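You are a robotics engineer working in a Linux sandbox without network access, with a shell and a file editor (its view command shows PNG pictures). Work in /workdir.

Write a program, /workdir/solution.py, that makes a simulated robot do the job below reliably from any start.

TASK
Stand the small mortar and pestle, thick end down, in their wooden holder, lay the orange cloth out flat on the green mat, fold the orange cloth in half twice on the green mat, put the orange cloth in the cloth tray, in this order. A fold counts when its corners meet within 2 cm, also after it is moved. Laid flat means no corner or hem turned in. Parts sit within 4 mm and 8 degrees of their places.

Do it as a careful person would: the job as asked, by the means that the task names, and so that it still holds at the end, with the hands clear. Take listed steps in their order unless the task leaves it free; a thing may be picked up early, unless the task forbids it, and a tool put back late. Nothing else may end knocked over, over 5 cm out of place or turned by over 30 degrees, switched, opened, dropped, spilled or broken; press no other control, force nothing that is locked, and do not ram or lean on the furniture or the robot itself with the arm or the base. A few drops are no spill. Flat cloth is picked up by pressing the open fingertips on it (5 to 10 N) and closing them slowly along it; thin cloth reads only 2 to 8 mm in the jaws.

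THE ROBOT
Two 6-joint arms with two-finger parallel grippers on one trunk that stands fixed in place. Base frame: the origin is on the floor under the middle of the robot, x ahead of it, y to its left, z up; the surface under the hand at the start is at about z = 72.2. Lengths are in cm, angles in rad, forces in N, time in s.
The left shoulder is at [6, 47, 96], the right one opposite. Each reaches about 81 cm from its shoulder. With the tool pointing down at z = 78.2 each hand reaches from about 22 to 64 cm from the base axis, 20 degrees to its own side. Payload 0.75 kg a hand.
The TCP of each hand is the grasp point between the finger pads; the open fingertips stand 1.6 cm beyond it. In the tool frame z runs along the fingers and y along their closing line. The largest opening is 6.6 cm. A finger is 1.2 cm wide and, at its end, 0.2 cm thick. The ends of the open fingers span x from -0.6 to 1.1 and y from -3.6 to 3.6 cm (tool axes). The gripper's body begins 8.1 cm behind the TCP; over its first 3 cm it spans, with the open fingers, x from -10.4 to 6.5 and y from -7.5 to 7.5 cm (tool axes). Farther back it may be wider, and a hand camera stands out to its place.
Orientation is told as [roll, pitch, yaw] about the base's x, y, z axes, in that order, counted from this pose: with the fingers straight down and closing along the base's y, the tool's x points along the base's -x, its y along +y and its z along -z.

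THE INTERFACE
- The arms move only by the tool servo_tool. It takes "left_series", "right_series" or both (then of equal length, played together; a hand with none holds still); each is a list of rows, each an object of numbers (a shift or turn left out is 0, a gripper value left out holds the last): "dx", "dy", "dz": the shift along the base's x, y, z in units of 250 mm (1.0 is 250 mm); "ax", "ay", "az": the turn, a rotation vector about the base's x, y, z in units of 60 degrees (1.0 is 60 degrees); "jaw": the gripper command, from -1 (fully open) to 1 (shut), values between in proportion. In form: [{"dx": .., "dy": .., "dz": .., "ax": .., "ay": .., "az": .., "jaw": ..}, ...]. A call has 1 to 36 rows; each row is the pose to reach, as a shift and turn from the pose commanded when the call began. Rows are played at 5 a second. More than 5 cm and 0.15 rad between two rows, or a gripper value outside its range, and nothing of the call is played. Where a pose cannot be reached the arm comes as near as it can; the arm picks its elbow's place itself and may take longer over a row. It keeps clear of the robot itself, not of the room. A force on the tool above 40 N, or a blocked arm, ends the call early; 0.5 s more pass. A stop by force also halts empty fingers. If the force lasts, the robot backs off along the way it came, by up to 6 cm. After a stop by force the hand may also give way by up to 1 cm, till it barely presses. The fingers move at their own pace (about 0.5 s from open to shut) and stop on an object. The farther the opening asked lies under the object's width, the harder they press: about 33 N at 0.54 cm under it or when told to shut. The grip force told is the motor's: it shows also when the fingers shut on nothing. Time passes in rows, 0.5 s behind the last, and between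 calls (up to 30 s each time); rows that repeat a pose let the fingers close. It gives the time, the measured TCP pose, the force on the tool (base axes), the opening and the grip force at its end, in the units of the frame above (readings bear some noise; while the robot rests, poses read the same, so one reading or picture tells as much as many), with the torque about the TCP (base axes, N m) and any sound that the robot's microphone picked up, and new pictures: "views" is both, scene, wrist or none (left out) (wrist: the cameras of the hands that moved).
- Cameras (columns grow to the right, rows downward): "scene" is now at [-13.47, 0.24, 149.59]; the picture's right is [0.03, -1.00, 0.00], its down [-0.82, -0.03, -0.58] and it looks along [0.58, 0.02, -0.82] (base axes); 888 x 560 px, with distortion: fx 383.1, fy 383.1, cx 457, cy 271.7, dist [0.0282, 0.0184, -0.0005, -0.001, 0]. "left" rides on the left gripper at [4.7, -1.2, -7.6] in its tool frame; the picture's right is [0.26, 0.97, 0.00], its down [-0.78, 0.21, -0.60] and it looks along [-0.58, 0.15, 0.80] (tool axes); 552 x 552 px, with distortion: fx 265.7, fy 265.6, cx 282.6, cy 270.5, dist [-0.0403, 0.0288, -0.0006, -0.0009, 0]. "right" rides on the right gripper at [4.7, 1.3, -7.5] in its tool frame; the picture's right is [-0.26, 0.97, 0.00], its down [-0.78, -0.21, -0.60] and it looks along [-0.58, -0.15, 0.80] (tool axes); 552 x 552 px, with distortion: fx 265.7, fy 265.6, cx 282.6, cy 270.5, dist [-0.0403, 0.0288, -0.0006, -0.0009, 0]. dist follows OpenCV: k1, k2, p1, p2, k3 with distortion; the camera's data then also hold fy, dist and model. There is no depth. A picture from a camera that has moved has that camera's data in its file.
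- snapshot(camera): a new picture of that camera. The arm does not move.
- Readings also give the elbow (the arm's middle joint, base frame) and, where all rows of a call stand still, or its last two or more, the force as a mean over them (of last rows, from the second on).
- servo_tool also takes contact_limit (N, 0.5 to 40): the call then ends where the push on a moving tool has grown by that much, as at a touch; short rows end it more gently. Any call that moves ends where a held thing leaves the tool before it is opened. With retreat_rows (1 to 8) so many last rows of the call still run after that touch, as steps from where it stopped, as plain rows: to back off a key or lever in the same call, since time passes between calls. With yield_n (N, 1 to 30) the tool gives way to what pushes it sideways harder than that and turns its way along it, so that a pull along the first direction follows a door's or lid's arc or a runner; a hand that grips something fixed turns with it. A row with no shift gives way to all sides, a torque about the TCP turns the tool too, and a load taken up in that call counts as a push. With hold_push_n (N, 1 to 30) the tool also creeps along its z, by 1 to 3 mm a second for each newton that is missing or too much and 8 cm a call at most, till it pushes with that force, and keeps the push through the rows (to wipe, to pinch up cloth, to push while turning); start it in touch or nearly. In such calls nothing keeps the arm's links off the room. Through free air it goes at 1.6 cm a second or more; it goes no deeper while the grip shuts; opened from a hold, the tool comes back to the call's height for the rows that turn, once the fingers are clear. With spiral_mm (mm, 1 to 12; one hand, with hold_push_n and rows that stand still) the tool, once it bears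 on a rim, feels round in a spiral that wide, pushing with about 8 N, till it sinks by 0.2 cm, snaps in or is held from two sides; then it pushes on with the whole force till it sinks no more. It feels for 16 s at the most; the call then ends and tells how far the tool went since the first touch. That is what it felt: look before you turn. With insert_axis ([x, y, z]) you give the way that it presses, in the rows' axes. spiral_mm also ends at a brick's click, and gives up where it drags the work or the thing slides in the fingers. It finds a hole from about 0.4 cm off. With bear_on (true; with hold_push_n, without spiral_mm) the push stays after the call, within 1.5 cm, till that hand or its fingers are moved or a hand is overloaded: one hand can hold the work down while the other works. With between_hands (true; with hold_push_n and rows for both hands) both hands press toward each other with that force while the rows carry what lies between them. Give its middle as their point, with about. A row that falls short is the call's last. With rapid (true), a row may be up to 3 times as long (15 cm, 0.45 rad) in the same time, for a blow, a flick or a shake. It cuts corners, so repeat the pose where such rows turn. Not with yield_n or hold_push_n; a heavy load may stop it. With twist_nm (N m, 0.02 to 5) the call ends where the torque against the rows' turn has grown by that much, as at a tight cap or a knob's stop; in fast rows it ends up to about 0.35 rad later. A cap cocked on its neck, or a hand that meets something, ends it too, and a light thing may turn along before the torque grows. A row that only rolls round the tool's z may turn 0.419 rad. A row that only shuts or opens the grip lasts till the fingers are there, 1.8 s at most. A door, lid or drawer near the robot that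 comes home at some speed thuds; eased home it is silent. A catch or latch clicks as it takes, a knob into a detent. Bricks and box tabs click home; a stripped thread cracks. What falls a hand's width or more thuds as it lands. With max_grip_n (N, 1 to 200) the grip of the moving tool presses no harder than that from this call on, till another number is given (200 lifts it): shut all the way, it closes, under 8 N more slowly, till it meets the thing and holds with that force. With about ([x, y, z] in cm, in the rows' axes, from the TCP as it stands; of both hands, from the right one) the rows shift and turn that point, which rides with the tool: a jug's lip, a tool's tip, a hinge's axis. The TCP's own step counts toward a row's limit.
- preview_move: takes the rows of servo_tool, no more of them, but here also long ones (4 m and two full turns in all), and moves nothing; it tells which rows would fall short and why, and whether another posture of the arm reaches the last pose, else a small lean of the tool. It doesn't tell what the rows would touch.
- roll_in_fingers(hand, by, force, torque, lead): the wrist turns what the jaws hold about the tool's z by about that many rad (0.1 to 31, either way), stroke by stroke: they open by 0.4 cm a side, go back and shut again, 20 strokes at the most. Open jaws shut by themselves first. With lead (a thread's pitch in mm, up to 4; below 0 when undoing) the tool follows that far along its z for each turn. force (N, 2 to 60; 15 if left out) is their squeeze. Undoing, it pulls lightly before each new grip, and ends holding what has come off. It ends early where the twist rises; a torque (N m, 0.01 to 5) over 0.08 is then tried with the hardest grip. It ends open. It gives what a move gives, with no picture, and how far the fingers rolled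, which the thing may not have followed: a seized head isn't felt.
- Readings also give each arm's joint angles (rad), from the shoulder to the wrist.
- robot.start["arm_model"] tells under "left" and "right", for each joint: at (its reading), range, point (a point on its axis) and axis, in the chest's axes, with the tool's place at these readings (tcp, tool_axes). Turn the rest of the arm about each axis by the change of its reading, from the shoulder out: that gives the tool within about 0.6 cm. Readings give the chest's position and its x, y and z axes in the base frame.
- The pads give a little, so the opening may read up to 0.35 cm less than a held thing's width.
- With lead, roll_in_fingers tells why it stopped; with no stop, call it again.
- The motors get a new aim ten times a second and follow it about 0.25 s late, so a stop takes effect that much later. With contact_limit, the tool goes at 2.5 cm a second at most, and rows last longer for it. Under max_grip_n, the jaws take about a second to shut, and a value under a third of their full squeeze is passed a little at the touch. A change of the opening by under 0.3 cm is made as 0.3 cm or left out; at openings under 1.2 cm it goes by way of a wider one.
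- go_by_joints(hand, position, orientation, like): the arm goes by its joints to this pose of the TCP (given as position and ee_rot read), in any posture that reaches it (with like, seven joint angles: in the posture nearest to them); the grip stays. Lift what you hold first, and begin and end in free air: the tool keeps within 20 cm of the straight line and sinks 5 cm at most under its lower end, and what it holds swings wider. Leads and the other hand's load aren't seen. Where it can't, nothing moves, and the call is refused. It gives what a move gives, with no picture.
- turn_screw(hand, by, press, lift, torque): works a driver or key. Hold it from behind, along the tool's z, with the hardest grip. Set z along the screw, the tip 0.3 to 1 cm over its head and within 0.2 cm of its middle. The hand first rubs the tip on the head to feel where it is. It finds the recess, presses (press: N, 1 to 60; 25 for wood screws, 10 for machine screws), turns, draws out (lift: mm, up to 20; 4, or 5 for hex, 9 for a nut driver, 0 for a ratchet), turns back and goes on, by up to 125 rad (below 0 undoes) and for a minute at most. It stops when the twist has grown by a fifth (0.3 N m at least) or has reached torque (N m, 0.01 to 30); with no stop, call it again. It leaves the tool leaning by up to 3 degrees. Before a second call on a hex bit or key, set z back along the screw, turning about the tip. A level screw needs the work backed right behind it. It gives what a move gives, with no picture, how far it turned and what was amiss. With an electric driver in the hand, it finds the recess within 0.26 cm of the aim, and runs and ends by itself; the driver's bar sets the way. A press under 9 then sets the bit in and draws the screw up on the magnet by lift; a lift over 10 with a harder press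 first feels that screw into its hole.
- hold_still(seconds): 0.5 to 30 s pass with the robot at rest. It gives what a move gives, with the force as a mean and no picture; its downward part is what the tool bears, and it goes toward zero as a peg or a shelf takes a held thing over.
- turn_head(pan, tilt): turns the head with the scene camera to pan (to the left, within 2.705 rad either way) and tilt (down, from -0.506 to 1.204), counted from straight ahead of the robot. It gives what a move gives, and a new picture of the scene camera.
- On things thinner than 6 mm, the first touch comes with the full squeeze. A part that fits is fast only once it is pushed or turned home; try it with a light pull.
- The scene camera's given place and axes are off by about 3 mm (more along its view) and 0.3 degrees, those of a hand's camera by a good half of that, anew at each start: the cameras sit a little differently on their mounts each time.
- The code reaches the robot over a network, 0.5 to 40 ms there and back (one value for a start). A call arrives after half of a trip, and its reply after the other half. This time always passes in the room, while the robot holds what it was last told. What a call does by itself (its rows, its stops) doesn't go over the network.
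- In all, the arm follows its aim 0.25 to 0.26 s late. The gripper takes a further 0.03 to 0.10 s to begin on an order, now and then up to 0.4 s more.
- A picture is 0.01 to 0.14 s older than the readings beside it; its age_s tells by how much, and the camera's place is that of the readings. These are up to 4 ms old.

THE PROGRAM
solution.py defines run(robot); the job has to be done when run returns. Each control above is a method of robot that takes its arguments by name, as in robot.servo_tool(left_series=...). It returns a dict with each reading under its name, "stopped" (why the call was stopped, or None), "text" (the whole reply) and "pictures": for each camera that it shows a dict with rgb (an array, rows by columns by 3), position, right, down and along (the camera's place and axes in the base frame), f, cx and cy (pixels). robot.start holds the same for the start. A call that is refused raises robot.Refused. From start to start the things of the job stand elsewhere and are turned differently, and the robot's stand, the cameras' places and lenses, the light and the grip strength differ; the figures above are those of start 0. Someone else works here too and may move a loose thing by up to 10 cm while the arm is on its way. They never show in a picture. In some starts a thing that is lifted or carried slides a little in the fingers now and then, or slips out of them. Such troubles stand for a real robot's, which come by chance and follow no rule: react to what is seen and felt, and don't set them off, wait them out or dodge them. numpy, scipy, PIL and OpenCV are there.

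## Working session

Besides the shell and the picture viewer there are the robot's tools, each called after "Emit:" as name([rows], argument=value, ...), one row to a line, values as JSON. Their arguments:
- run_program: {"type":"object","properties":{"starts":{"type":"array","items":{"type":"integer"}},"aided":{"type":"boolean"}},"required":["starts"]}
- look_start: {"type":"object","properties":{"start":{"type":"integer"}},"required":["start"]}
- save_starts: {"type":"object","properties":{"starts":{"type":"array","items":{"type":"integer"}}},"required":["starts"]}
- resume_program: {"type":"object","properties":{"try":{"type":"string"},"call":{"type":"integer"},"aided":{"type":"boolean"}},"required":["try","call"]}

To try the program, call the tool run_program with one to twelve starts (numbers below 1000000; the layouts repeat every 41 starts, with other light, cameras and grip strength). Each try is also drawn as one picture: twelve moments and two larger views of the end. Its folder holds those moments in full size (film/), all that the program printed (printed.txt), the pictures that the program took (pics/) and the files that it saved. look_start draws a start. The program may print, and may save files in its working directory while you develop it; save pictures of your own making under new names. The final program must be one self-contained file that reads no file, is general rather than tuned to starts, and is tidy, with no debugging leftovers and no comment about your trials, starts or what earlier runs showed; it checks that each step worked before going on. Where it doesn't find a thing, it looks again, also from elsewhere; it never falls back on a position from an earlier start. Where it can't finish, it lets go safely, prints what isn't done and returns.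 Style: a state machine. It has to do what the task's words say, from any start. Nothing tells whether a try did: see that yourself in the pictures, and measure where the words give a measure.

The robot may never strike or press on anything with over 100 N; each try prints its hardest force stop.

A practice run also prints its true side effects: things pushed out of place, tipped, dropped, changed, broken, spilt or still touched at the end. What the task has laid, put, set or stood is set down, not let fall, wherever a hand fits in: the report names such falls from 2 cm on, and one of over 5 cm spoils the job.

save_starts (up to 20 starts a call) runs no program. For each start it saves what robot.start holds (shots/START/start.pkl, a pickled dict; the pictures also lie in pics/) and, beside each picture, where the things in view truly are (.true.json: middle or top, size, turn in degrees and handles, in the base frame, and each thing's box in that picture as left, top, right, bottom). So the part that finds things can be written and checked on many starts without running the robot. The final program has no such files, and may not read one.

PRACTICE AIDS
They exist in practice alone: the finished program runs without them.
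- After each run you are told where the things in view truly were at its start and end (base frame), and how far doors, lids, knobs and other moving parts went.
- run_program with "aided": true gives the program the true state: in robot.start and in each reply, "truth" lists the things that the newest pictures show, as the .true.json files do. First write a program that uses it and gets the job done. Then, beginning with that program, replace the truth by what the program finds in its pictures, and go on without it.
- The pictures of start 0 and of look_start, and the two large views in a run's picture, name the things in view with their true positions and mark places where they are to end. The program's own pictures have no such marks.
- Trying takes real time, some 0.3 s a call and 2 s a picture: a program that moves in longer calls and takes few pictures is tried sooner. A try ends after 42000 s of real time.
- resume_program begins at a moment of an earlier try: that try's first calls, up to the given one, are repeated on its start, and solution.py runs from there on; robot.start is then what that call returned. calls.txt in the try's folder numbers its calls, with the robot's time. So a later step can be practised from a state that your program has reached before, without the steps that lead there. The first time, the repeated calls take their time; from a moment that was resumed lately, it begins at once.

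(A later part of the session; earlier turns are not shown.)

```bash
cd /workdir; cat src/60_handle.py
```

```text
# ---------------------------------------------------------------- handling the cloth

LAYER = 0.2
BITE = 2.6
HOVER = 7.0
OVERHANG = 0.9
DEEP_OVERHANG = 2.4
PINCH_FORCE = 5.0
SLIDE_FORCE = 3.0
PRESS_DRIFT = 0.3
HEM_SLACK = 0.35
NEAR_HEM_X = 27.2
NEAR_END_X = 30.0


class Pinch:
    """A hold on a hem by a tip: one fingertip presses the cloth, and its hem climbs the other as they close."""

    GAP = 0.7
    DRAWN_TO = 2.0

    def __init__(self, hand, tip, along, out, layers, inset):
        self.hand, self.tip, self.along, self.out = hand, tip, along, out
        self.layers, self.bite, self.overhang = layers, BITE, OVERHANG
        self.hem = tip + along * inset
        self.lean, self.facing = 0.0, 1

    @property
    def opening(self):
        return self.bite + self.GAP

    @property
    def spot(self):
        """Where the fingers meet."""
        return self.hem + self.out * (self.GAP - self.DRAWN_TO)

    def posed(self, xy, z, tilt, angle=0.0):
        """The hand's pose with the hem turned by an angle and the fingers tilted toward the way out."""
        usual = -0.8 * SIDE[self.hand]
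        yaw = usual + wrap(bearing(self.facing * self.along) - usual)
        return pose(xy, z, yaw + angle, turned(self.lean * self.along + tilt * self.out, angle))

    def closing(self, opening):
        """The pose in which one fingertip is on the table and the other on the pressed cloth."""
        tilt = (0.15 * self.layers - 0.05) / max(opening, 1.5)
        middle = self.spot + self.out * min(opening / 2, self.DRAWN_TO - opening / 2)
        return self.posed(middle, MAT_Z + LAYER + 0.4 * self.lean, -tilt)

    def as_ramp(self, xy, height, opening=FULL_OPENING):
        """The pose in which the outer fingertip is in a place and its finger slopes, with the inner one above."""
        middle = self.posed(xy, MAT_Z + height, -0.55)
        across = tool_axes(middle)[:, 1]
        middle[:3] += across * np.sign(across[2]) * opening / 2
        return middle

    def lifted(self, inward, height):
        return self.posed(self.spot - inward * self.out, MAT_Z + height, 0.0)

    def nearest_poses(self):
        """How near the hand may come to the hem's other end, on the cloth and above it."""
        return [shifted(backed_off(self.closing(0.0), by), 0.6 * self.along) for by in (0, HOVER)]

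    def fits(self, rig, bench, most_lean=0.5, spare=0.5):
        """Leans the hand along the hem till it reaches and has room; tells whether that worked."""
        arm = rig.arms[self.hand]
        least_lean = self.lean if self.lean > 0.1 else -most_lean
        for self.lean in sorted(np.arange(least_lean, most_lean, 0.04), key=lambda lean: abs(lean - self.lean)):
            poses = [raised(self.closing(opening), -0.3) for opening in (self.opening, self.DRAWN_TO, 0.0)]
            if all(bench.has_room(each, self.opening, spare=spare - 0.5)
                   and arm.can_take(shifted(each, spare * arm.outward(each))) for each in poses):
                return True
        return False

    def aim(self, view, bench):
        """Moves the pinch to where a close picture shows its tip and hem."""
        tip = tip_near(view, bench, self.tip)
        if tip is not None:
            self.tip, self.hem = tip, self.hem + tip - self.tip
        self.hem = hem_near(view, bench, self.hem, self.out)


def inset_at(angle):
    """How far from a tip of this angle the inner fingertip is still on the cloth."""
    return 1.2 + BITE / np.tan(np.clip(angle, 0.8, np.pi / 2))


def squaring(pair):
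    """The turn that brings two pinches abreast of each other."""
    return -bearing(left_of(pair[0].along))


def side_pinches(rig, bench, ends, layers, insets):
    """Pinches at both ends of a side that runs counter-clockwise round the cloth, left hand's first, or None."""
    way = unit(ends[1] - ends[0])
    for lean, *facings in product((0.05, 0.2, 0.28, 0.36, 0.45), (1, -1), (1, -1)):
        for hands in [HANDS] * int(way[1] < 0.2) + [HANDS[::-1]] * int(way[1] > -0.2):
            pair = sorted((Pinch(hand, tip, along, -left_of(way), layers, inset)
                           for hand, tip, along, inset in zip(hands, ends, (way, -way), insets)),
                          key=lambda pinch: pinch.hand)
            for pinch, facing in zip(pair, facings):
                pinch.facing, pinch.lean = facing, lean
            if all(abs(pinch.closing(0.0)[3] + squaring(pair)) < 2 and pinch.fits(rig, bench) for pinch in pair) \
                    and all(map(hands_apart, product(*(pinch.nearest_poses() for pinch in pair)))):
                return pair
    return None


def astride(rig, bench, hands, places, way, z, ignoring=("cloth",)):
    """A hand and its pose at the first place, with level fingertips that close along a way and suit all places."""
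    for lean, hand, half in product(sorted(0.05 * np.arange(-13, 14), key=abs), hands, (0, np.pi)):
        usual = -0.8 * SIDE[hand]
        yaw = usual + wrap(wrap(bearing(left_of(way)) - usual, np.pi) + half)
        poses = [pose(xy, z + 0.4 * abs(lean), yaw, lean * left_of(way)) for xy in places]
        if all(bench.has_room(each, FULL_OPENING, ignoring)
               and rig.arms[hand].can_take(each + pose((0, 0), -0.5, 0, tilt * way))
               for each in poses for tilt in (0.0, 0.08)):
            return hand, poses[0]
    return None, None


def touch_down(rig, starts, opening):
    """Brings the fingertips down on the cloth."""
    far = any(norm((rig.arms[hand].goal - start)[:3]) > 9 for hand, start in starts.items())
    travel(rig, {hand: [backed_off(start, 10)] * far + [raised(start, 3.5)] for hand, start in starts.items()},
           openings=dict.fromkeys(starts, opening))
    rig.move({hand: raised(start, 0.1) for hand, start in starts.items()}, speed=6, touching=True)


def work_fingers(rig, posing, openings, force):
    """Takes pressed fingertips through a series of openings; posing gives each hand's pose for an opening."""
    end = openings[-1]
    openings = np.pad(openings, (3, 2), "edge")
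    tracks = {}
    for hand, pose_at in posing.items():
        aims = rig.arms[hand].commands([pose_at(each) for each in np.r_[openings[1:], end]], pressing=True)
        tracks[hand] = [(*aim, each) for aim, each in zip(aims, openings)]
    if rig.play(tracks, hold_push_n=force):
        rig.grip(dict.fromkeys(posing, end), steps=1 + int(end))
    for hand, pose_at in posing.items():
        rig.arms[hand].goal = pose_at(end)


def hover_over(rig, bench, pinches):
    """Brings the open hands above their pinches and aims these from there."""
    hovers = {pinch.hand: backed_off(pinch.closing(pinch.opening), HOVER) for pinch in pinches}
    travel(rig, {hand: [raised(hover, np.clip(rig.arms[hand].goal[2] - hover[2], 0, 5)), hover]
                 for hand, hover in hovers.items()}, openings=dict.fromkeys(hovers, FULL_OPENING))
    for pinch in pinches:
        pinch.aim(rig.look(pinch.hand), bench)


def take_hems(rig, bench, pinches):
    """Pinches hems and lifts them a little; a hand that comes up empty tries again with a larger bite."""
    for _ in range(4):
        hover_over(rig, bench, pinches)
        for pinch in pinches:
            if not pinch.fits(rig, bench, 0.7, spare=0.0):
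                raise Trouble("there is no room to take the cloth")
        opening = pinches[0].opening
        touch_down(rig, {pinch.hand: pinch.closing(opening) for pinch in pinches}, opening)
        work_fingers(rig, {pinch.hand: pinch.closing for pinch in pinches}, np.linspace(opening, 0, 9), PINCH_FORCE)
        for pinch in pinches:
            drift = (rig.arms[pinch.hand].measured()[:2] - pinch.spot) @ pinch.along
            pinch.hem = pinch.hem + (max(drift, 0.0) + HEM_SLACK) * pinch.along
        lifted = reachable(rig, {pinch.hand: raised(pinch.closing(0.0), 2.5) for pinch in pinches})
        for _ in range(3):
            if not rig.move(lifted, speed=8):
                break
        pinches = [pinch for pinch in pinches if not holds(rig, pinch.hand)]
        if not pinches:
            return
        for pinch in pinches:
            pinch.bite += 0.35
    raise Trouble("the fingers do not get hold of the cloth")


def take_pleat(rig, bench, outline):
    """Pinches the cloth up wherever the open fingertips find room on it, in the tray too."""
    places = places_inside(outline, 2.0, 2.0)
    places = places[np.abs(bench.gap("tray", places)) > 5]
    for xy, way in product(places[np.argsort(-depth_inside(outline, places))[:12]], CIRCLE[:60:15]):
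        hand, start = astride(rig, bench, HANDS, [xy], way, bench.floor(xy) + 2 * LAYER, ("cloth", "tray"))
        if hand:
            touch_down(rig, {hand: start}, FULL_OPENING)
            work_fingers(rig, {hand: lambda opening: start}, np.linspace(FULL_OPENING, 0, 12), PINCH_FORCE)
            return carry(rig, {hand: raised(start, 8)}, speed=8)
    raise Trouble("no part of the cloth is within reach")


def gauge_holds(rig, bench, pinches, corners, usual_overhangs):
    """Draws the cloth taut, to feel how far apart its hem lets the hands go and to see how much they have gathered."""
    taut = {pinch.hand: shifted(pinch.lifted(-1.8, 1.6), -1.3 * pinch.along) for pinch in pinches}
    rig.move(reachable(rig, taut), speed=4, touching=True)
    outline = cloth_outline(rig.look("scene"), bench)
    if outline is None:
        raise Trouble("the far hem is not in sight")
    far_corners, lengths = rectangle_of(outline)[[2, 1]], side_lengths(corners)[[2, 0]]
    for pinch, far, length, usual in zip(pinches, far_corners, lengths, usual_overhangs):
        fingers = rig.arms[pinch.hand].measured()[:2]
        gauged = np.clip(length - (fingers - far) @ pinch.out - 0.5, 0.5, 4.0)
        pinch.overhang = usual + 0.4 * (gauged - usual)
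        shift = ((fingers - pinch.spot) @ pinch.along + HEM_SLACK) * pinch.along
        pinch.tip, pinch.hem = pinch.tip + shift, pinch.hem + shift


def iron(rig, bench, planted, way, layers):
    """Holds the cloth down with one fingertip while the other smooths its top layer along a way, if there is room."""
    first = 1.3
    hands = sorted(HANDS, key=lambda hand: -SIDE[hand] * planted[1])
    middles = planted + np.outer((first, FULL_OPENING), way) / 2
    hand, start = astride(rig, bench, hands, middles, way, MAT_Z + layers * LAYER)

    def posed(opening):
        return shifted(start, way * (opening - first) / 2, way * 0.1 * layers / max(opening, 2.0))

    if hand:
        withdraw(rig, [OTHER[hand]])
        touch_down(rig, {hand: posed(first)}, first)
        work_fingers(rig, {hand: posed}, np.linspace(first, FULL_OPENING, 10), SLIDE_FORCE)
        travel(rig, {hand: raised(rig.arms[hand].goal, 3.5)})


def press_tip(rig, bench, tip, out):
    """Presses the top layer's tip down on the folded cloth with the shut fingers, coming from inside."""
    hand, down = astride(rig, bench, HANDS, [tip - 0.5 * out], out, MAT_Z + 4 * LAYER)
    if hand:
        withdraw(rig, [OTHER[hand]])
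        travel(rig, {hand: down + pose(-out, 4)}, openings={hand: 0.0})
        rig.move({hand: [down + pose(-out, 1.5), raised(down, 0.1)]}, speed=4, touching=True)
        rig.grip({hand: 0.0}, steps=6, hold_push_n=SLIDE_FORCE)
        travel(rig, {hand: raised(down, 4)}, speed=6)


def carry(rig, paths, speed=14.0):
    """Moves hands that hold the cloth, and makes sure that they still do."""
    paths = reachable(rig, paths)
    for _ in range(3):
        stopped = rig.move(paths, speed=speed)
        if not all(holds(rig, hand) for hand in paths):
            raise Trouble("the cloth slipped out of the fingers")
        if not stopped:
            return
        hand = next(iter(paths))
        nearest = np.argmin(norm(np.array(paths[hand])[:, :3] - rig.arms[hand].goal[:3]))
        paths = {hand: path[nearest:] for hand, path in paths.items()}
    raise Trouble(stopped)


def take_both_layers(rig, bench, corners):
    """Takes the near end of the once folded cloth by both corners, and returns the pinches.

    The right hand lifts the closed corner till the hems are taut, and the left slips a finger under both of them.
    """
    ahead = forward_of(corners)
    opened = Pinch("left", corners[3], -left_of(ahead), -ahead, 2, 3.6)
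    closed = Pinch("right", corners[0], left_of(ahead), -ahead, 2, 1.5)
    opened.lean, closed.lean, closed.facing = 0.25, 0.26, -1
    take_hems(rig, bench, [closed])
    closed.lean = 0.45
    carry(rig, {"right": closed.lifted(0.5, 2.8)}, speed=8)
    hover_over(rig, bench, [opened])
    tip = opened.tip
    drawn = ((tip - closed.tip) @ opened.along + side_lengths(corners)[3]) * opened.along
    for height in np.arange(4.6, 12.6, 0.85):
        carry(rig, {"right": closed.lifted(0.7 * height - 1, height)}, speed=8)
        tip = tip_near(rig.look("left"), bench, tip)
        if tip is None:
            raise Trouble("the open corner is not in sight")
        if (tip - opened.tip) @ opened.along > 1.05:
            break
    beside = tip + opened.along * 0.31 * ((rig.arms["right"].goal[:2] - tip) @ opened.along)
    before, under = beside - ahead, beside + ahead * ((opened.hem - beside) @ ahead + DEEP_OVERHANG)
    opened.tip, opened.hem, opened.overhang = opened.tip - drawn, opened.hem - drawn, DEEP_OVERHANG
    travel(rig, {"left": [opened.as_ramp(before - opened.along, 5), opened.as_ramp(before, 2.5),
                          opened.as_ramp(before, 0.6)]}, speed=8)
    travel(rig, {"left": opened.as_ramp(under, 0.6)}, speed=5)
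    carry(rig, {"right": [closed.lifted(1.5, 4.5), closed.lifted(1.0, 2.5)]}, speed=8)
    travel(rig, {"left": opened.as_ramp(opened.hem + (DEEP_OVERHANG + 0.3) * ahead, 0.6)}, speed=5)
    shut = opened.as_ramp(opened.hem + DEEP_OVERHANG * ahead, 0.8, 0.0)
    rig.move({"left": shut}, openings={"left": 0.0}, least_time=2)
    rig.grip({"left": 0.0}, steps=2)
    gauge_holds(rig, bench, (opened, closed), corners, (2.1, 1.0))
    if hems_apart(rig.look("left"), bench, opened) > 1.35:
        raise Trouble("the layers of the cloth slid apart")
    carry(rig, {pinch.hand: pinch.lifted(5.0, 10.0 - pinch.overhang) for pinch in (opened, closed)}, speed=8)
    if left_behind(rig.look("left"), opened):
        raise Trouble("one layer of the cloth was left behind")
    return opened, closed


def hems_apart(view, bench, pinch):
    """How far the upper of two held layers lies inside the lower along the side that runs away from the hold."""
    side = hem_near(view, bench, pinch.spot - 3 * pinch.along - 1.2 * pinch.out, -pinch.along)
    return edge_depths(view, side, np.array([-pinch.along, pinch.out]))[0]


def left_behind(view, pinch):
    """Whether cloth still lies where a lifted hem has been."""
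    places = pinch.hem + np.mgrid[-3:0:0.2, -3:4:0.2].reshape(2, -1).T @ [pinch.out, pinch.along]
    return np.sum(sample(warmth(view), view.pixels_at(places, MAT_Z)) > 0.3) > 15


def drop_hems(rig, hands, way):
    """Opens the fingers just above the table and strokes the upright hems over, so that they fall flat."""
    starts = {hand: rig.arms[hand].goal for hand in hands}
    rig.move(reachable(rig, {hand: shifted(start, 0.5 * way) for hand, start in starts.items()}),
             openings=dict.fromkeys(hands, 1.6))
    rig.move(reachable(rig, {hand: shifted(start, (BITE + 1.4) * way, 0.1 * way) for hand, start in starts.items()}),
             speed=6)


def slip_out(rig, way):
    """Lifts the upper of the tilted fingers and draws the lower from under the hems, which sink flat."""
    starts = {hand: arm.goal for hand, arm in rig.arms.items()}
    travel(rig, {hand: start + pose(-0.55 * way, 0.55) for hand, start in starts.items()},
           openings=dict.fromkeys(HANDS, 1.6), least_time=0.6)
    travel(rig, {hand: start + pose(3 * way, 1.8) for hand, start in starts.items()}, speed=5)


def laying_curve(run, drop):
    """Ways gone and heights left along which a hanging cloth comes down stretched."""
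    shares = np.linspace(0, 1, 9)
    return zip(run * shares, drop * (1 - shares ** 1.25) ** 0.8)


def slide(rig, bench, outline, middle, goal, angle):
    """Slides the cloth under two fingertips so that its middle comes to the goal, turned by an angle."""
    spots = places_inside(outline, 2.6, 0.7) - middle
    furthest = bench.mat[0] + MAT_HALF[0] + 1 - norm(outline - middle).max()
    detour = min(0.0, furthest - (middle[0] + goal[0]) / 2) * min(1.0, abs(angle)) * AHEAD
    lead = 0.5 * unit(goal - middle) * AHEAD * (abs(angle) < 0.2)
    shares = np.linspace(0, 1, 7)
    middles = middle + np.outer(shares, goal - middle) + np.outer(np.sin(np.pi * shares), detour)

    def path_of(hand, lean, skew):
        arm = rig.arms[hand]
        way = SIDE[hand] * heading(np.pi / 2 - angle / 2 + skew) + lead
        for spot in spots[np.argsort(0.1 * norm(spots) - spots @ way)]:
            places = np.array([at + turned(spot, share * angle) for at, share in zip(middles, shares)])
            if norm(places - arm.shoulder[:2]).max() < 67 and places[:, 0].min() > DECK_X + 5:
                path = [arm.within_reach(pose(xy, MAT_Z + 2 * LAYER, yaw, lean * arm.outward(xy)))
                        for xy, yaw in zip(places, (shares - 0.5) * angle - 0.8 * SIDE[hand])]
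                if all(bench.has_room(each, 0.0) for each in path):
                    return path
        return None

    for lean, skew in product((0.3, 0.55, 0.8), (0.0, 0.9, -0.9)):
        paths = {hand: path_of(hand, lean, skew) for hand in HANDS}
        if all(paths.values()) and all(map(hands_apart, zip(*paths.values()))):
            break
    else:
        raise Trouble("the hands cannot slide the cloth from where it lies")
    shut = dict.fromkeys(HANDS, 0.0)
    touch_down(rig, {hand: path[0] for hand, path in paths.items()}, 0.0)
    rig.grip(shut, steps=2, hold_push_n=SLIDE_FORCE)
    taut = {hand: [shifted(each, -PRESS_DRIFT * rig.arms[hand].outward(each)) for each in path[1:]]
            for hand, path in paths.items()}
    rig.move(taut, speed=8, touching=True, hold_push_n=SLIDE_FORCE)
    withdraw(rig)


def twirl(rig, bench, middle, goal, angle):
    """Slides the folded cloth to the goal under the right hand's open fingertips, and turns it there."""
    arm = rig.arms["right"]
    yaw, z = bearing(arm.outward(middle)), bench.floor(middle) + 3 * LAYER
    stations = (middle, 0.0), (goal, 0.2), (goal, 1.0)
    path = reachable(rig, {"right": [pose(xy, z, yaw + share * angle) for xy, share in stations]})
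    touch_down(rig, {"right": path["right"][0]}, FULL_OPENING)
    rig.grip({"right": FULL_OPENING}, steps=2, hold_push_n=SLIDE_FORCE)
    rig.move(path, speed=8, touching=True, hold_push_n=SLIDE_FORCE)
```

```bash
cd /workdir; sed -n 312,334p src/80_job.py; cat dev/e44.py; cat dev/b; cat dev/e37.py; cat dev/xjob.py
```

```text
        for ends, insets in self.sides_to_take():
            plans = (side_pinches(rig, bench, ends, 1, insets + more) for more in product((0, 2.3), repeat=2))
            self.pinches = next(filter(None, plans), None)
            if self.pinches:
                self.spread_from.append(self.open_share)
                self.smoothed, self.slid = [], 0
                take_hems(rig, bench, self.pinches)
                return self.lay_from_side
            if self.slid < (self.open_share > 0.62) + (self.open_share > NEARLY_OPEN):
                self.slid += 1
                middle, angle = self.outline.mean(0), wrap(-np.pi / 2 - bearing(ends[1] - ends[0]))
                goal = (NEAR_HEM_X + 1, self.lane()) - turned(ends.mean(0) - middle, angle)
                slide(rig, bench, self.outline, middle, goal, angle)
                self.see_cloth()
                self.laid_along = turned(self.laid_along, angle)
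                return self.spread
        return self.draw_out

    def lay_from_side(self):
        """Hangs the cloth from both hands and lays it ahead on the mat; one that turns out short is laid nearer."""
        rig, bench, pinches = self.rig, self.bench, self.pinches
        angle = squaring(pinches)
        middle = (pinches[0].spot + pinches[1].spot) / 2
DEV_STATES=999; DEV_REAL=9000
#!/bin/bash
cd /workdir; dev/build.sh dev/xcloth.py dev/xjob.py dev/xpiece.py dev/e34.py dev/e37.py "$@"
def tc(tag): say('TC',tag,ctruth(SPY) and ctruth(SPY)[0])
_fold=Job.fold; _so=slip_out; _tn=tip_near; _fg=Job.iron_corners
def _fold2(self,pinches,ahead):
    say('VAR','f%d'%pinches[0].layers); SPY.seen=[]; _fold(self,pinches,ahead)
def tip_near(*a):
    r=_tn(*a)
    if len(a)>3 and a[3]==6.0:
        SPY.seen.append(r)
        if len(SPY.seen)==2: say('SEEN',_short(SPY.seen)); tc('look1')
    return r
def slip_out(rig,way):
    tc('look2'); tc('held'); say('HANDS',_short([a.measured() for a in rig.arms.values()]))
    _so(rig,way); tc('free')
def _fg2(self,*w):
    r=_fg(self,*w); tc('ironed'); return r
Job.fold=_fold2; Job.iron_corners=_fg2
_watch('gauge_holds',lambda a:('OVER',[round(float(p.overhang),2) for p in a[2]])); _watch('hems_apart'); _watch('take_pleat')
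import functools as _ft
def _short(x):
    if isinstance(x,np.ndarray): return x.round(2).ravel().tolist() if x.size<13 else f'<{len(x)}>'
    if isinstance(x,(list,tuple)): return [_short(y) for y in x] if len(x)<9 else '..'
    if isinstance(x,Piece): return x.name
    if isinstance(x,dict): return {_short(k):_short(y) for k,y in x.items()}
    if isinstance(x,(float,np.floating)): return round(float(x),2)
    if isinstance(x,Pinch): return ('P',x.hand[0],_short(x.spot),_short(x.out),_short(x.lean),x.facing)
    if isinstance(x,(Rig,Bench,View,Job)): return ''
    return getattr(x,'__name__',x)
def _watch(name,after=None):
    f=globals()[name]
    def g(*a,**k):
        r=f(*a,**k); say(' ',name,*[_short(x) for x in a if not isinstance(x,dict)],'->',_short(r),after(a) if after else ''); return r
    globals()[name]=g
_ws=lambda a:[x.width for x in a[0].arms.values()]
def _rel(rig,hand):
    t=ctruth(SPY)
    if not t: return None
    m=rig.arms[hand].measured(); d=np.array(t[0])-m[:3]; i=np.argmin(norm(d))
    return (int(i),(d[i]@tool_axes(m)).round(1).tolist()) if norm(d[i])<8 else None
_rels=lambda a:[(h[0],a[0].arms[h].width,_rel(a[0],h)) for h in a[1]]
_watch('tip_near'); _watch('slip_out',lambda a:ctruth(SPY)); _watch('left_behind'); _watch('twirl'); _watch('iron'); _watch('slide'); _watch('take_hems'); _watch('carry',_rels)
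_watch('work_fingers',lambda a:(_rels(a),[round(p.__self__.bite,2) for p in a[1].values() if hasattr(p,'__self__')]))
_see=Job.see_cloth
def _see2(self,*a,**k):
    o=_see(self,*a,**k); m=''
    try: c=rectangle_of(o); m=_short([side_lengths(c),depth_inside(o,c)])
    except Exception: pass
    say('LOOK',round(area_of(o)),m,ctruth(SPY)); return o
Job.see_cloth=_see2
_watch('tucks_of')
def probe(rig):
    for n in (8,3,200):
        rig.grip(dict.fromkeys(HANDS,0.0),steps=4,max_grip_n=n); say('probe',n,_ws([rig]))
def pairs(c):
    c=np.array(c); o=np.argsort(c[:,2],kind='stable'); out=[]
    for i in o:
        j=next(j for j in o if norm(c[i]-c[j])<9)
        if j!=i: out.append((int(i),int(j),*(c[i]-c[j]).round(1).tolist()))
    return out,round(float(max(norm(a-b) for a in c for b in c if norm(a-b)<9)),1)
def _see3(self,*a):
    o=_see2(self,*a); t=ctruth(SPY)
    if t and t[1]<0.6 and t[2]<75.5: say('PAIRS',*pairs(t[0]))
    return o
Job.see_cloth=_see3
_watch('layer_ends'); _watch('corner_gap',lambda a:ctruth(SPY) and pairs(ctruth(SPY)[0])); _watch('corner_turned_in',lambda a:ctruth(SPY))
```

```bash
cd /workdir; cat src/10_core.py
```

```text
"""Stands the mortar and the pestle in their holder, lays the cloth flat, folds it twice and puts it in its tray.

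The states are the methods of Job, at the end. The arms are first calibrated on the mat's lines. The result of each
step is then judged in pictures, and a step that has failed is done again.
"""

from functools import partial
from itertools import product

import cv2
import numpy as np
from scipy.ndimage import gaussian_filter1d
from scipy.optimize import least_squares, minimize
from scipy.spatial.transform import Rotation

cv2.setNumThreads(1)

# Lengths are in cm and angles in rad, in the base frame.
MAT_Z = 72.2
TABLE_Z = 72.0
TABLE_HALF = np.array([21.0, 52.0])
MAT_HALF = np.array([20.0, 21.0])
MAT_LINE_INSET = 0.85
DECK_X = 18.0
DECK_Z = 84.3
DECK_UNDERSIDE = 77.0
AHEAD = np.array([1.0, 0.0])
UP = np.array([0.0, 0.0, 1.0])

HANDS = ("left", "right")
SIDE = {"left": 1.0, "right": -1.0}
OTHER = {"left": "right", "right": "left"}
FULL_OPENING = 6.6
FINGERTIP = np.array([0.3, 0.0, 1.6])
FINGER_OUTLINE = np.array([[0.53, 4.5, 1.6], [0.84, 3.3, 1.6], [-0.15, 3.3, 1.6], [-1.46, 4.0, 1.6]])
FINGERS_DOWN = np.diag([-1.0, 1.0, -1.0])
JOINT_FRICTION = np.array([0.0028, 0.005, 0.0075, 0.003, 0.003, 0.003])
SHOULDER_FRICTION_PER_CM = 0.00017
SHOULDER_SAG_PER_CM = 0.0003
ROW_TIME = 0.2
ROW_FIELDS = ("dx", "dy", "dz", "ax", "ay", "az", "jaw")
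ROW_UNITS = np.repeat([25.0, np.pi / 3, -FULL_OPENING / 2], [3, 3, 1])
MAX_ROWS = 36


class Trouble(Exception):
    """A step did not come out as intended."""


# What the geometry raises over a picture that makes no sense.
MISREADINGS = (ValueError, IndexError, cv2.error)


# ---------------------------------------------------------------- geometry

def turn(vector):
    return cv2.Rodrigues(np.asarray(vector, float))[0]


def turn_between(new, old):
    return Rotation.from_matrix(new @ old.T).as_rotvec()


def norm(vectors):
    return np.linalg.norm(vectors, axis=-1)


def unit(vectors):
    return vectors / (norm(vectors)[..., None] + 1e-9)


def heading(angle):
    return np.stack([np.cos(angle), np.sin(angle)], -1)


def bearing(vectors):
    return np.arctan2(vectors[..., 1], vectors[..., 0])


def left_of(vectors):
    return np.stack([-vectors[..., 1], vectors[..., 0]], -1)


def turned(vectors, angle):
    return vectors * np.cos(angle) + left_of(vectors) * np.sin(angle)


def wrap(angle, period=2 * np.pi):
    return (angle + period / 2) % period - period / 2


def pose(xy, z, yaw=0.0, lean=(0.0, 0.0)):
    """Place of the point between the fingertips, yaw, and the way the fingers lean from straight down."""
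    return np.array([xy[0], xy[1], z, yaw, lean[0], lean[1]], float)


def raised(base, by):
    return base + pose((0, 0), by)


def shifted(base, by, lean=(0.0, 0.0)):
    return base + pose(by, 0, 0, lean)


def backed_off(base, by):
    return base - by * np.r_[tool_axes(base)[:, 2], 0, 0, 0]


def tool_axes(hand_pose):
    return turn([hand_pose[5], -hand_pose[4], 0]) @ turn([0, 0, hand_pose[3]]) @ FINGERS_DOWN


# ---------------------------------------------------------------- cameras and arms

class View:
    """A picture with the best known pose of its camera."""

    def __init__(self, picture):
        self.rgb = np.ascontiguousarray(picture["rgb"])
        self.place = np.array(picture["position"], float)
        axes = np.column_stack([picture["right"], picture["down"], picture["along"]])
        self.axes = Rotation.from_matrix(axes).as_matrix()
        self.focal = np.array([picture["f"], picture.get("fy", picture["f"])], float)
        self.middle = np.array([picture["cx"], picture["cy"]], float)
        self.distortion = np.array(picture.get("dist", np.zeros(5)), float)
        self.tool, self.cast = None, 0.0

    def rays(self, pixels):
        """Directions through pixels, in the camera's axes."""
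        ideal = (np.asarray(pixels, float).reshape(-1, 1, 2) - self.middle) / self.focal
        flat = cv2.undistortPoints(ideal, np.eye(3), self.distortion).reshape(-1, 2)
        return np.column_stack([flat, np.ones(len(flat))])

    def on_plane(self, pixels, z):
        rays = self.rays(pixels) @ self.axes.T
        return self.place[:2] + rays[:, :2] * ((z - self.place[2]) / np.minimum(rays[:, 2], -1e-3))[:, None]

    def pixels(self, points):
        local = (np.asarray(points, float) - self.place) @ self.axes
        depth = np.maximum(local[..., 2], 1e-3)
        x, y = np.clip(local[..., 0] / depth, -3, 3), np.clip(local[..., 1] / depth, -3, 3)
        k1, k2, p1, p2, k3 = self.distortion
        r2 = x * x + y * y
        radial = 1 + r2 * (k1 + r2 * (k2 + r2 * k3))
        u = x * radial + 2 * p1 * x * y + p2 * (r2 + 2 * x * x)
        v = y * radial + p1 * (r2 + 2 * y * y) + 2 * p2 * x * y
        return np.stack([u, v], -1) * self.focal + self.middle

    def pixels_at(self, places, z):
        return self.pixels(np.insert(places, 2, z, axis=-1))


class Arm:
    """Kinematics of one arm, with the faults that make it differ from its readings."""

    # Joint offsets, base shift, base tilt, link stretch, camera shift, camera turn.
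    FAULT_SPREAD = np.repeat([0.04, 0.25, 0.005, 0.12, 0.2, 0.003], [6, 3, 2, 2, 3, 3])
    NO_FAULTS = np.zeros(len(FAULT_SPREAD))

    def __init__(self, hand, start):
        model = start["arm_model"][hand]
        chest = np.array(start["chest position"], float)
        self.hand = hand
        self.used = [i for i, axis in enumerate(model["axis"]) if any(axis)]
        self.axis = unit(np.array(model["axis"], float)[self.used])
        self.point = np.array(model["point"], float)[self.used] + chest
        self.at = np.array(model["at"], float)[self.used]
        self.limits = np.array(model["range"], float)[self.used]
        self.tcp = np.array(model["tcp"], float) + chest
        self.axes = Rotation.from_matrix(np.array(model["tool_axes"], float).T).as_matrix()
        self.shoulder = self.point[1]
        self.faults, self.cast = self.NO_FAULTS.copy(), 0.0
        self.drift = np.zeros(6)
        self.read(start)
        camera = View(start["pictures"][hand])
        place, axes, _ = self.chain(self.joints, self.NO_FAULTS)
        self.mount = axes.T @ (camera.place - place), axes.T @ camera.axes
        self.goal = self.measured(0.0)
        self.opening = FULL_OPENING
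        self.anchor(self.joints)

    def chain(self, joints, faults):
        """TCP, tool axes and Jacobian."""
        axes, shift = np.eye(3), np.zeros(3)
        hinges, pivots = np.empty((6, 3)), np.empty((6, 3))
        for i, angle in enumerate(joints + faults[:6] - self.at):
            hinges[i], pivots[i] = axes @ self.axis[i], axes @ self.point[i] + shift
            axes = axes @ turn(self.axis[i] * angle)
            shift = pivots[i] - axes @ self.point[i]
        place = axes @ self.tcp + shift
        jacobian = np.vstack([np.cross(hinges, place - pivots).T, hinges.T])
        place = place + faults[11:13] @ unit(pivots[[2, 4]] - pivots[[1, 2]])
        tilt = turn([faults[9], faults[10], 0])
        return pivots[0] + faults[6:9] + tilt @ (place - pivots[0]), tilt @ axes @ self.axes, jacobian

    def solve(self, place, axes, joints, faults):
        """Joint angles near the given ones for a tool pose."""
        weight = np.repeat([1.0, 20.0], 3)
        for _ in range(40):
            at, now, jacobian = self.chain(joints, faults)
            miss = np.r_[place - at, turn_between(axes, now)] * weight
            if norm(miss) < 0.01:
                break
            jacobian = jacobian * weight[:, None]
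            step = np.linalg.solve(jacobian.T @ jacobian + 0.5 * np.eye(6), jacobian.T @ miss)
            joints = joints + step / max(1.0, np.abs(step).max() / 0.3)
        return joints, norm(miss)

    def joints_for(self, hand_pose, near):
        """Joint angles for a pose; only the wrist's roll may fall a little short of it."""
        axes = tool_axes(hand_pose)
        joints, miss = self.solve(hand_pose[:3] - axes @ FINGERTIP, axes, near, self.faults)
        possible = np.clip(joints, *(self.limits + (0.01, -0.01)).T)
        if miss > 0.3 or np.any(np.abs(joints - possible) > 0.01 + 0.3 * np.eye(6)[5]):
            raise Trouble(f"the {self.hand} hand cannot reach {hand_pose.round(1)}")
        return possible

    def reaches(self, hand_pose):
        """Whether the arm is neither stretched, nor at the shoulder's end, nor straight at the wrist in this pose."""
        upper, fore = norm(self.point[[2, 4]] - self.point[[1, 2]])
        fingers = tool_axes(hand_pose)[:, 2]
        wrist = hand_pose[:3] - (norm(self.tcp - self.point[4]) + FINGERTIP[2]) * fingers - self.shoulder
        span = norm(wrist)
        if span > upper + fore - 2.2:
            return False
        rise = np.arcsin(wrist[2] / span)
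        rise += np.arccos(np.clip((upper ** 2 + span ** 2 - fore ** 2) / (2 * upper * span), -1, 1))
        forearm = unit(wrist - upper * np.r_[np.cos(rise) * unit(wrist[:2]), np.sin(rise)])
        across = np.r_[left_of(unit(wrist[:2])), 0]
        return rise > 0.21 and np.cross(across, forearm) @ fingers + 0.6 * abs(across @ fingers) > 0.2

    def usual_joints(self, hand_pose):
        """Joint angles for a pose in the arm's usual posture, or None."""
        swing = -SIDE[self.hand] * bearing(self.outward(hand_pose))
        usual = np.array([swing, 0.6, 1.5, 0.0, 0.9, swing + SIDE[self.hand] * hand_pose[3]])
        try:
            return self.joints_for(hand_pose, usual)
        except Trouble:
            return None

    def can_take(self, hand_pose):
        """Whether the arm comes to this pose in its usual posture, clear of the joints' ends."""
        joints = self.usual_joints(hand_pose) if self.reaches(hand_pose) else None
        if joints is None:
            return False
        return abs(joints[3]) < 2.0 and 0.15 < joints[4] < self.limits[4, 1] - 0.1 and abs(joints[5]) < 2.9

    def outward(self, xy):
        return unit(np.asarray(xy[:2], float) - self.shoulder[:2])

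    def within_reach(self, hand_pose):
        """The pose with the fingers leaning away from the shoulder, or toward it, as far as the reach calls for."""
        for lean in sorted(0.03 * np.arange(-25, 40), key=abs):
            leaning = shifted(hand_pose, (0, 0), lean * self.outward(hand_pose))
            if self.reaches(leaning):
                return leaning
        raise Trouble(f"the {self.hand} hand cannot reach {hand_pose[:3].round(1)}")

    def read(self, reply):
        axes = Rotation.from_euler("xyz", reply[self.hand + "_ee_rot"]).as_matrix() @ FINGERS_DOWN
        joints = np.array(reply[self.hand + "_joint angles"], float)[self.used]
        self.joints, _ = self.solve(np.array(reply[self.hand + "_position"]), axes, joints, self.NO_FAULTS)
        self.width = reply[self.hand + "_grip_width"]
        self.force = np.array(reply[self.hand + "_contact_force"], float)

    def measured(self, near_yaw=None):
        """The pose that the hand has truly come to."""
        near_yaw = self.goal[3] if near_yaw is None else near_yaw
        place, axes, _ = self.chain(self.joints, self.faults)
        tip = place + axes @ FINGERTIP
        lean = unit(axes[:2, 2]) * np.arccos(np.clip(-axes[2, 2], -1, 1))
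        upright = turn([-lean[1], lean[0], 0]) @ axes @ FINGERS_DOWN
        return pose(tip, tip[2], near_yaw + wrap(bearing(upright[:, 0]) - near_yaw), lean)

    def camera(self, joints, faults):
        place, axes, _ = self.chain(joints, faults)
        return place + axes @ (self.mount[0] + faults[13:16]), axes @ turn(faults[16:19]) @ self.mount[1]

    def lag(self, joints):
        """How far friction and weight keep each joint from its command."""
        place, axes, _ = self.chain(joints, self.NO_FAULTS)
        lever = norm((place - 15 * axes[:, 2] - self.shoulder)[:2]) * np.eye(6)[1]
        return JOINT_FRICTION + SHOULDER_FRICTION_PER_CM * lever, SHOULDER_SAG_PER_CM * lever

    def command(self, joints):
        """The pose to command for the arm to come to these joints."""
        friction, sag = self.lag(joints)
        return self.chain(joints + friction * self.drift - sag, self.NO_FAULTS)[:2]

    def anchor(self, wanted):
        """Takes it that the arm, sent to the wanted joints, has come to rest in free air."""
        self.drift = np.clip(self.drift + (wanted - self.joints) / self.lag(self.joints)[0], -1, 1)
        self.aim = self.command(self.joints)

    def halt(self):
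        """After a stop the robot commands the pose that it measures."""
        self.goal = self.measured()
        self.aim = self.chain(self.joints, self.NO_FAULTS)[:2]

    def commands(self, poses, pressing=False):
        joints = self.joints
        for hand_pose in poses:
            before, joints = joints, self.joints_for(hand_pose, joints)
            if not pressing:
                self.drift = np.clip(self.drift + (joints - before) / 0.001, -1, 1)
            yield self.command(joints)


class Rig:
    """Moves the hands through true poses and takes pictures."""

    def __init__(self, robot):
        self.robot = robot
        self.arms = {hand: Arm(hand, robot.start) for hand in HANDS}
        self.scene_shift = np.zeros(3)

    def look(self, camera):
        reply = self.robot.snapshot(camera=camera)
        view = View(reply["pictures"][camera])
        if camera == "scene":
            view.place += self.scene_shift
        else:
            arm = self.arms[camera]
            if camera + "_position" in reply:
                arm.read(reply)
            view.place, view.axes = arm.camera(arm.joints, arm.faults)
            view.tool, view.cast = arm.chain(arm.joints, arm.faults)[:2], arm.cast
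        return view

    def move(self, paths, speed=20.0, openings=None, touching=False, least_time=0.0, **options):
        """Takes hands through their waypoints together; returns why it was stopped, or None."""
        paths = {hand: np.vstack([self.arms[hand].goal, path]) for hand, path in paths.items()}
        longest = max(map(len, paths.values()))
        paths = {hand: np.pad(path, ((0, longest - len(path)), (0, 0)), "edge") for hand, path in paths.items()}
        steps = np.array([np.diff(path, axis=0) for path in paths.values()])
        spans = np.maximum(norm(steps[..., :3]) / speed, norm(steps[..., 3:]) / 0.62).max(0) + 1e-6
        knots = np.r_[0, np.cumsum(spans)]
        count = int(np.ceil(max(knots[-1] + min(knots[-1], 0.4), least_time) / ROW_TIME))
        pace = np.minimum(np.minimum(np.arange(1, count + 1), np.arange(count, 0, -1)), 3)
        times = np.cumsum(pace) / pace.sum() * knots[-1]
        tracks = {}
        for hand, path in paths.items():
            poses = np.column_stack([np.interp(times, knots, column) for column in path.T])
            arm = self.arms[hand]
            widths = np.linspace(arm.opening, (openings or {}).get(hand, arm.opening), count + 1)[1:]
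            tracks[hand] = [(*aim, width) for aim, width in zip(arm.commands(poses, "hold_push_n" in options), widths)]
        stopped = self.play(tracks, **options)
        for hand, path in paths.items():
            arm = self.arms[hand]
            if not stopped:
                arm.goal = path[-1]
                if not touching:
                    arm.anchor(arm.joints_for(arm.goal, arm.joints))
        return stopped

    def play(self, tracks, **options):
        """Sends tracks of (place, axes, opening) in as many calls and rows as the robot's limits ask for."""
        arms = [self.arms[hand] for hand in tracks]
        ahead = list(zip(*tracks.values()))
        while ahead:
            rows = [np.array([np.r_[np.zeros(6), arm.opening] for arm in arms])]
            while ahead and len(rows) <= MAX_ROWS - 3 and norm(rows[-1][:, 3:6]).max() < 2.6:
                reached = ahead.pop(0)
                row = np.array([np.r_[place - arm.aim[0], turn_between(axes, arm.aim[1]), opening]
                                for arm, (place, axes, opening) in zip(arms, reached)])
                step = row - rows[-1]
                parts = 1 + int(max(norm(step[:, :3]).max() / 4.9, norm(step[:, 3:6]).max() / 0.147))
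                rows += list(np.linspace(rows[-1], row, parts + 1)[1:])
            values = np.array(rows[1:]) / ROW_UNITS + np.eye(7)[6]
            reply = self.robot.servo_tool(**options, **{
                arm.hand + "_series": [dict(zip(ROW_FIELDS, row)) for row in values[:, i].tolist()]
                for i, arm in enumerate(arms)})
            for arm, (place, axes, opening) in zip(arms, reached):
                arm.aim, arm.opening = (place, axes), opening
            for arm in self.arms.values():
                arm.read(reply)
            if reply["stopped"] or "out of reach" in reply["text"]:
                for arm in arms:
                    arm.halt()
                return reply["stopped"] or "a hand fell short"
        return None

    def allows(self, hand, poses):
        """Whether the robot lets a hand go through these poses, for all it knows of its own body."""
        arm, rows = self.arms[hand], []
        for hand_pose in poses:
            joints = arm.usual_joints(hand_pose)
            if joints is None:
                return False
            place, axes = arm.command(joints)
            row = np.r_[place - arm.aim[0], turn_between(axes, arm.aim[1])] / ROW_UNITS[:6]
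            rows.append(dict(zip(ROW_FIELDS, row.tolist() + [-1])))
        return "short by" not in self.robot.preview_move(**{hand + "_series": rows})["text"]

    def grip(self, openings, steps=1, **options):
        """Moves only the fingers."""
        tracks = {}
        for hand, opening in openings.items():
            arm = self.arms[hand]
            tracks[hand] = [(*arm.aim, width) for width in np.linspace(arm.opening, opening, steps + 1)[1:]]
        return self.play(tracks, **options)

    def settle(self, hands, within=0.15):
        """Works off what is left between the hands and their goals."""
        for _ in range(4):
            off = [hand for hand in hands if norm((self.arms[hand].measured() - self.arms[hand].goal)[:3]) > within]
            if not off:
                return
            self.move({hand: self.arms[hand].goal for hand in off})

    def wait(self, seconds):
        reply = self.robot.hold_still(seconds=seconds)
        for arm in self.arms.values():
            arm.read(reply)
```

```bash
cd /workdir/dev; cat f23.py; echo ------; cat f25.py; echo -----; cat t14.py; echo ----; cat f21.py
```

```text
from vw import *
import re
# features per fold and hand
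rows=[]; num=lambda f:int(os.path.basename(f).split('_')[0])
for p in sys.argv[1:]:
  for d in sorted(glob.glob('/workdir/runs/'+p)):
    L=open(d+'/log.txt').read(); cks=[(int(m[1]),m[2]) for m in re.finditer(r'\[(\d+) .*checkpoint (\w+)',L)]; fs=sorted(glob.glob(d+'/v/*.pkl'),key=num)
    for (n,s),(n2,s2) in zip(cks,cks[1:]):
        if (s,s2) not in (('fold_once','check_strip'),('fold_again','check_packet')): continue
        job,_=ck(os.path.basename(d),n); b=job.bench; lay=1+(s=='fold_again')
        def nl(tag,rx=' (.*)'): return next(((int(m[1]),eval(m[2])) for m in re.finditer(r'\[(\d+) .*'+tag+rx,L) if int(m[1])>n))
        try: I=np.array(nl('TC ironed')[1])
        except StopIteration: continue
        Hd,Fr,hands,L1=(np.array(nl(t)[1]) for t in('TC held','TC free','HANDS','TC look1')); ns,seen=nl('SEEN'); ng,over=nl("'OVER',",r' (\[.*\])')
        V=[load(f) for f in fs if n<num(f)<=ns]; first=next(k for k,v in enumerate(V) if 'scene' not in v.name)
        c=rectangle_of(cloth_outline(V[first-1],b) if first else job.outline); ah=forward_of(c); al=left_of(ah); B=np.array([ah,al])
        F=np.array(thing(V[first],'orange cloth')['own_corners']); o=np.argsort(F[:,0])
        for k,h in enumerate(HANDS[:3-lay]):
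            if seen[k] is None: continue
            top,bot=(o[:2],o[2:]) if lay==2 else ([sorted(x,key=lambda i:-F[i,1])[k]] for x in (o[:2],o[2:]))
            m=lambda A,j:np.r_[B@A[j,:2].mean(0),A[j,2].mean()]
            v=[v for v in V if h in v.name][-1]; tip=np.array(seen[k]); along=-SIDE[h]*al
            try: hs=[(hem_near(v,b,tip+q*along,ah)-tip)@ah for q in (2,4.5,7)]
            except Trouble: continue
            rows.append(dict(d=d,n=n,lay=lay,k=k,e=m(I,top)-m(I,bot),over=over[k],hs=hs,tipx=B@tip,hand=B@hands[k,:2],bot0=m(L1,bot),botH=m(Hd,bot),botF=m(Fr,bot),botI=m(I,bot),topH=m(Hd,top),topF=m(Fr,top),topI=m(I,top),st=B@v.hands[h][0][:2],w=v.hands[h][1],S=side_lengths(c)[[2,0][k]],v=v.name,cam=np.r_[B@v.place[:2],v.place[2]]))
pickle.dump(rows,open('/tmp/f23.pkl','wb'))
------
import pickle,numpy as np
np.set_printoptions(precision=2,suppress=True,linewidth=200)
R=pickle.load(open('/tmp/f23.pkl','rb'))
r=[x for x in R if x['lay']==1 and abs(x['e'][0])<4]; g=lambda f:np.array([f(x) for x in r])
e=g(lambda x:x['e'][0]); m=g(lambda x:x['tipx'][0]+0.65*x['hs'][2]-x['st'][0]); ov=g(lambda x:x['over'])
o=np.argsort(m)
for ch in np.array_split(o,10): print('miss %.2f e med %.2f sd %.2f over %.2f moveH %.2f topF %.2f topI %.2f err %.2f'%(m[ch].mean(),np.median(e[ch]),e[ch].std(),ov[ch].mean(),g(lambda x:(x['botH']-x['bot0'])[0])[ch].mean(),g(lambda x:x['topF'][0]-x['hand'][0])[ch].mean(),g(lambda x:(x['topI']-x['topF'])[0])[ch].mean(),g(lambda x:x['tipx'][0]+0.65*x['hs'][2]-x['bot0'][0])[ch].mean()))
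key={(x['d'],x['n'],x['k']):i for i,x in enumerate(r)}; oth=np.array([key.get((x['d'],x['n'],1-x['k']),i) for i,x in enumerate(r)])
def fit(X):
    A=np.array([v-v.mean()*(k!='one') for k,v in X.items()]).T; w=np.ones(len(e))
    for _ in range(8): co=np.linalg.lstsq(A*w[:,None],e*w,rcond=None)[0]; res=e-A@co; w=1/np.sqrt(np.maximum(1,abs(res)/0.8))
    print(dict(zip(X,co.round(2).tolist())),'sd %.2f'%res.std(),(abs(res)>1.3).mean().round(3)); return res
fit(dict(one=e*0+1)); res=fit(dict(one=e*0+1,m=m)); fit(dict(one=e*0+1,m=m,mo=m[oth],ov=ov,ovo=ov[oth],h7=g(lambda x:x['hs'][2]),k=g(lambda x:x['k']*1.),S=g(lambda x:x['S'])))
print(m.mean(),'resid corr between hands',np.corrcoef(res,res[oth])[0,1])
from collections import defaultdict
D=defaultdict(list)
for x,q in zip(r,res): D[x['d'],x['k']].append(q)
P=np.array([(a,b) for v in D.values() for a,b in zip(v,v[1:])]); print('same start corr',np.corrcoef(P.T)[0,1],len(P))
R=np.load('/tmp/f22.npy'); R=R[np.hypot(R[:,0],R[:,1])<2.6]; e=R[:,1]-R[:,11]-3.6; print('f2 lateral',R[:,2].mean(),[R[R[:,-1]==q,11].mean() for q in (98,101,102)]); fit(dict(one=e*0+1,side=R[:,2],ha=np.minimum(R[:,3],1.4)));fit(dict(one=e*0+1,side=R[:,2]))
e=R[:,0]; fit(dict(one=e*0+1,side=R[:,2],aimx=R[:,10]))
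-----
from vw import *
import re
R=[]
for p in sys.argv[1:]:
  for d in sorted(glob.glob('/workdir/runs/'+p)):
    for m in re.finditer(r'\[(\d+) .*corner_turned_in\s+(\[[^\]]*\]) (\d) ->',open(d+'/log.txt').read()):
        v=load(glob.glob(f'{d}/v/{int(m[1]):03d}_*')[0]); c=np.reshape(eval(m[2]),(4,2)); i=int(m[3])
        b=ck(os.path.basename(d),int(os.path.basename(sorted(glob.glob(d+'/ck/*'))[-1])[:-4]))[0].bench
        near,nm,outer=corner_outline(v,b,c,i); T=np.array(thing(v,'orange cloth')['own_corners']); k=norm(T[:,:2]-c[i]).argmin()
        ins=(c[i]-T[k,:2])@unit(nm.sum(0)); bl=norm(near-outer).min()
        u=v.pixels(np.r_[outer-1.5*unit(nm.sum(0)),72.3]); im=cv2.resize(cv2.getRectSubPix(v.rgb,(120,120),tuple(map(float,u))),(180,180),interpolation=cv2.INTER_CUBIC)
        cv2.putText(im,'b%.2f in%.1f z%.1f'%(bl,ins,T[k,2]-72.2),(2,14),0,0.5,(255,255,0),1); R.append((bl,im))
R.sort(key=lambda r:r[0]); print(len(R),np.histogram([r[0] for r in R],[0,.9,1.15,1.3,1.6,9])[0]); R=[r for r in R if r[0]<1.6]
mont([r[1] for r in R[:50]],cols=10,size=(180,180))
----
from f5 import *
f=lambda v:'(%s)'%' '.join('%4.1f'%x for x in v)
print('final(x y z) | held-hand | drag iron x | bottom moved | seen err vs then')
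A=[]
for c in folds(sys.argv[1]):
    if c['var']=='f2': continue
    for k in range(2):
        t,b=c['top'][k],c['bot'][k]; I=c['ironed']; s=c['seen'][0][k]
        r=np.r_[k,I[t]-I[b],c['held'][t]-c['hands'][k][:3],(c['free']-c['held'])[t,0],(I-c['free'])[t,0],(I-c['look1'])[b,:2],(s-c['look1'][b,:2]) if s else (9,9)]; A.append(r)
        if np.linalg.norm(r[1:3])>1.45: print(c['id'],'LR'[k],f(r[1:4]),f(r[4:7]),f(r[7:9]),f(r[9:11]),f(r[11:13]))
A=np.array(A)
for k in range(2): print('LR'[k],np.median(A[A[:,0]==k,1:],0),'\n ',A[A[:,0]==k,1:].std(0))
```

```bash
cd /workdir/dev; cat f22.py; python3 f25.py
```

```text
from f17 import *
R=[]; keep=[]
for d,n,nxt,V in cases(sys.argv[1:]):
    if nxt!='check_packet': continue
    H=[v for v in V if 'left' in v.name and v.hands['right'][1]<2 and v.hands['left'][1]<2]
    job,_=ck(os.path.basename(d),n); b=job.bench
    Rv=[v for v in V if 'right' in v.name]; sc=[v for v in V[:V.index(Rv[0])] if 'scene' in v.name]
    c=rectangle_of(cloth_outline(sc[-1],b) if sc else job.outline); ah=forward_of(c); al=left_of(ah); B=np.array([ah,al])
    v=H[0]; fing=v.hands['left'][0][:2]; 
    if v.hands['left'][0][2]>76: continue
    L=open(d+'/log.txt').read()
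    def nxtlog(tag): return next(eval(m[2]) for m in re.finditer(r'\[(\d+) .*'+tag+r' (.*)',L) if int(m[1])>n)
    I=np.array(nxtlog('TC ironed')); Hd=np.array(nxtlog('TC held')); Fr=np.array(nxtlog('TC free')); hands=np.array(nxtlog('HANDS')); seen=nxtlog('SEEN')[0]; L1=np.array(nxtlog('TC look1'))
    T=np.array(thing(v,'orange cloth')['own_corners']); o=np.argsort(T[:,0]); top,bot=o[:2],o[2:]
    try: side=hem_near(v,b,fing+2*al+3*ah,al)
    except Trouble: continue
    ha=edge_depths(v,side,np.array([al,-ah]))[0]
    m=lambda A,k:B@A[k,:2].mean(0)
    R.append([*(m(I,top)-m(I,bot)),(side-fing)@al,ha,*(m(T,top)-B@fing),*(m(Hd,top)-B@hands[0,:2]),*(m(I,top)-m(Hd,top)),*(B@(hands[0,:2]-seen)),*(B@seen-m(L1,bot)),*(m(L1,bot)-m(I,bot)),int(os.path.basename(d)[:3])])
    keep.append((d,n))
np.save('/tmp/f22.npy',R); pickle.dump(keep,open('/tmp/f22.pkl','wb'))
miss 15.17 e med 0.83 sd 0.90 over 1.47 moveH 0.37 topF 2.65 topI 0.44 err 0.67
miss 15.62 e med 0.01 sd 0.71 over 1.48 moveH 0.37 topF 2.11 topI 0.41 err 0.32
miss 15.91 e med 0.19 sd 0.78 over 1.33 moveH 0.16 topF 2.03 topI 0.08 err 0.50
miss 16.09 e med -0.35 sd 0.72 over 1.34 moveH 0.35 topF 1.82 topI 0.05 err 0.30
miss 16.27 e med -0.40 sd 0.69 over 1.26 moveH 0.23 topF 1.72 topI 0.12 err 0.30
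miss 16.40 e med -0.07 sd 0.79 over 1.22 moveH 0.27 topF 1.73 topI 0.11 err 0.64
miss 16.51 e med -0.30 sd 0.76 over 1.16 moveH 0.18 topF 1.49 topI 0.04 err 0.43
miss 16.63 e med -0.30 sd 0.70 over 1.18 moveH 0.08 topF 1.65 topI 0.03 err 0.30
miss 16.82 e med -0.55 sd 0.68 over 1.23 moveH 0.25 topF 1.51 topI 0.00 err 0.21
miss 17.28 e med -0.69 sd 0.62 over 1.18 moveH 0.10 topF 1.22 topI 0.03 err 0.37
{'one': -0.2} sd 0.86 0.129
{'one': -0.17, 'm': -0.64} sd 0.76 0.093
{'one': -0.17, 'm': -0.6, 'mo': -0.07, 'ov': 0.04, 'ovo': 0.17, 'h7': -0.0, 'k': 0.12, 'S': -0.07} sd 0.76 0.086
16.263700470349473 resid corr between hands -0.024508436693601855
same start corr 0.10927236291680471 236
f2 lateral 3.5558644685446934 [np.float64(-3.663550525453925), np.float64(-3.6704601868477527), np.float64(-3.8502606661193504)]
{'one': 0.08, 'side': 1.07, 'ha': -0.4} sd 0.50 0.027
{'one': 0.08, 'side': 1.03} sd 0.53 0.041
{'one': 0.14, 'side': -0.49, 'aimx': 0.55} sd 0.52 0.041
```

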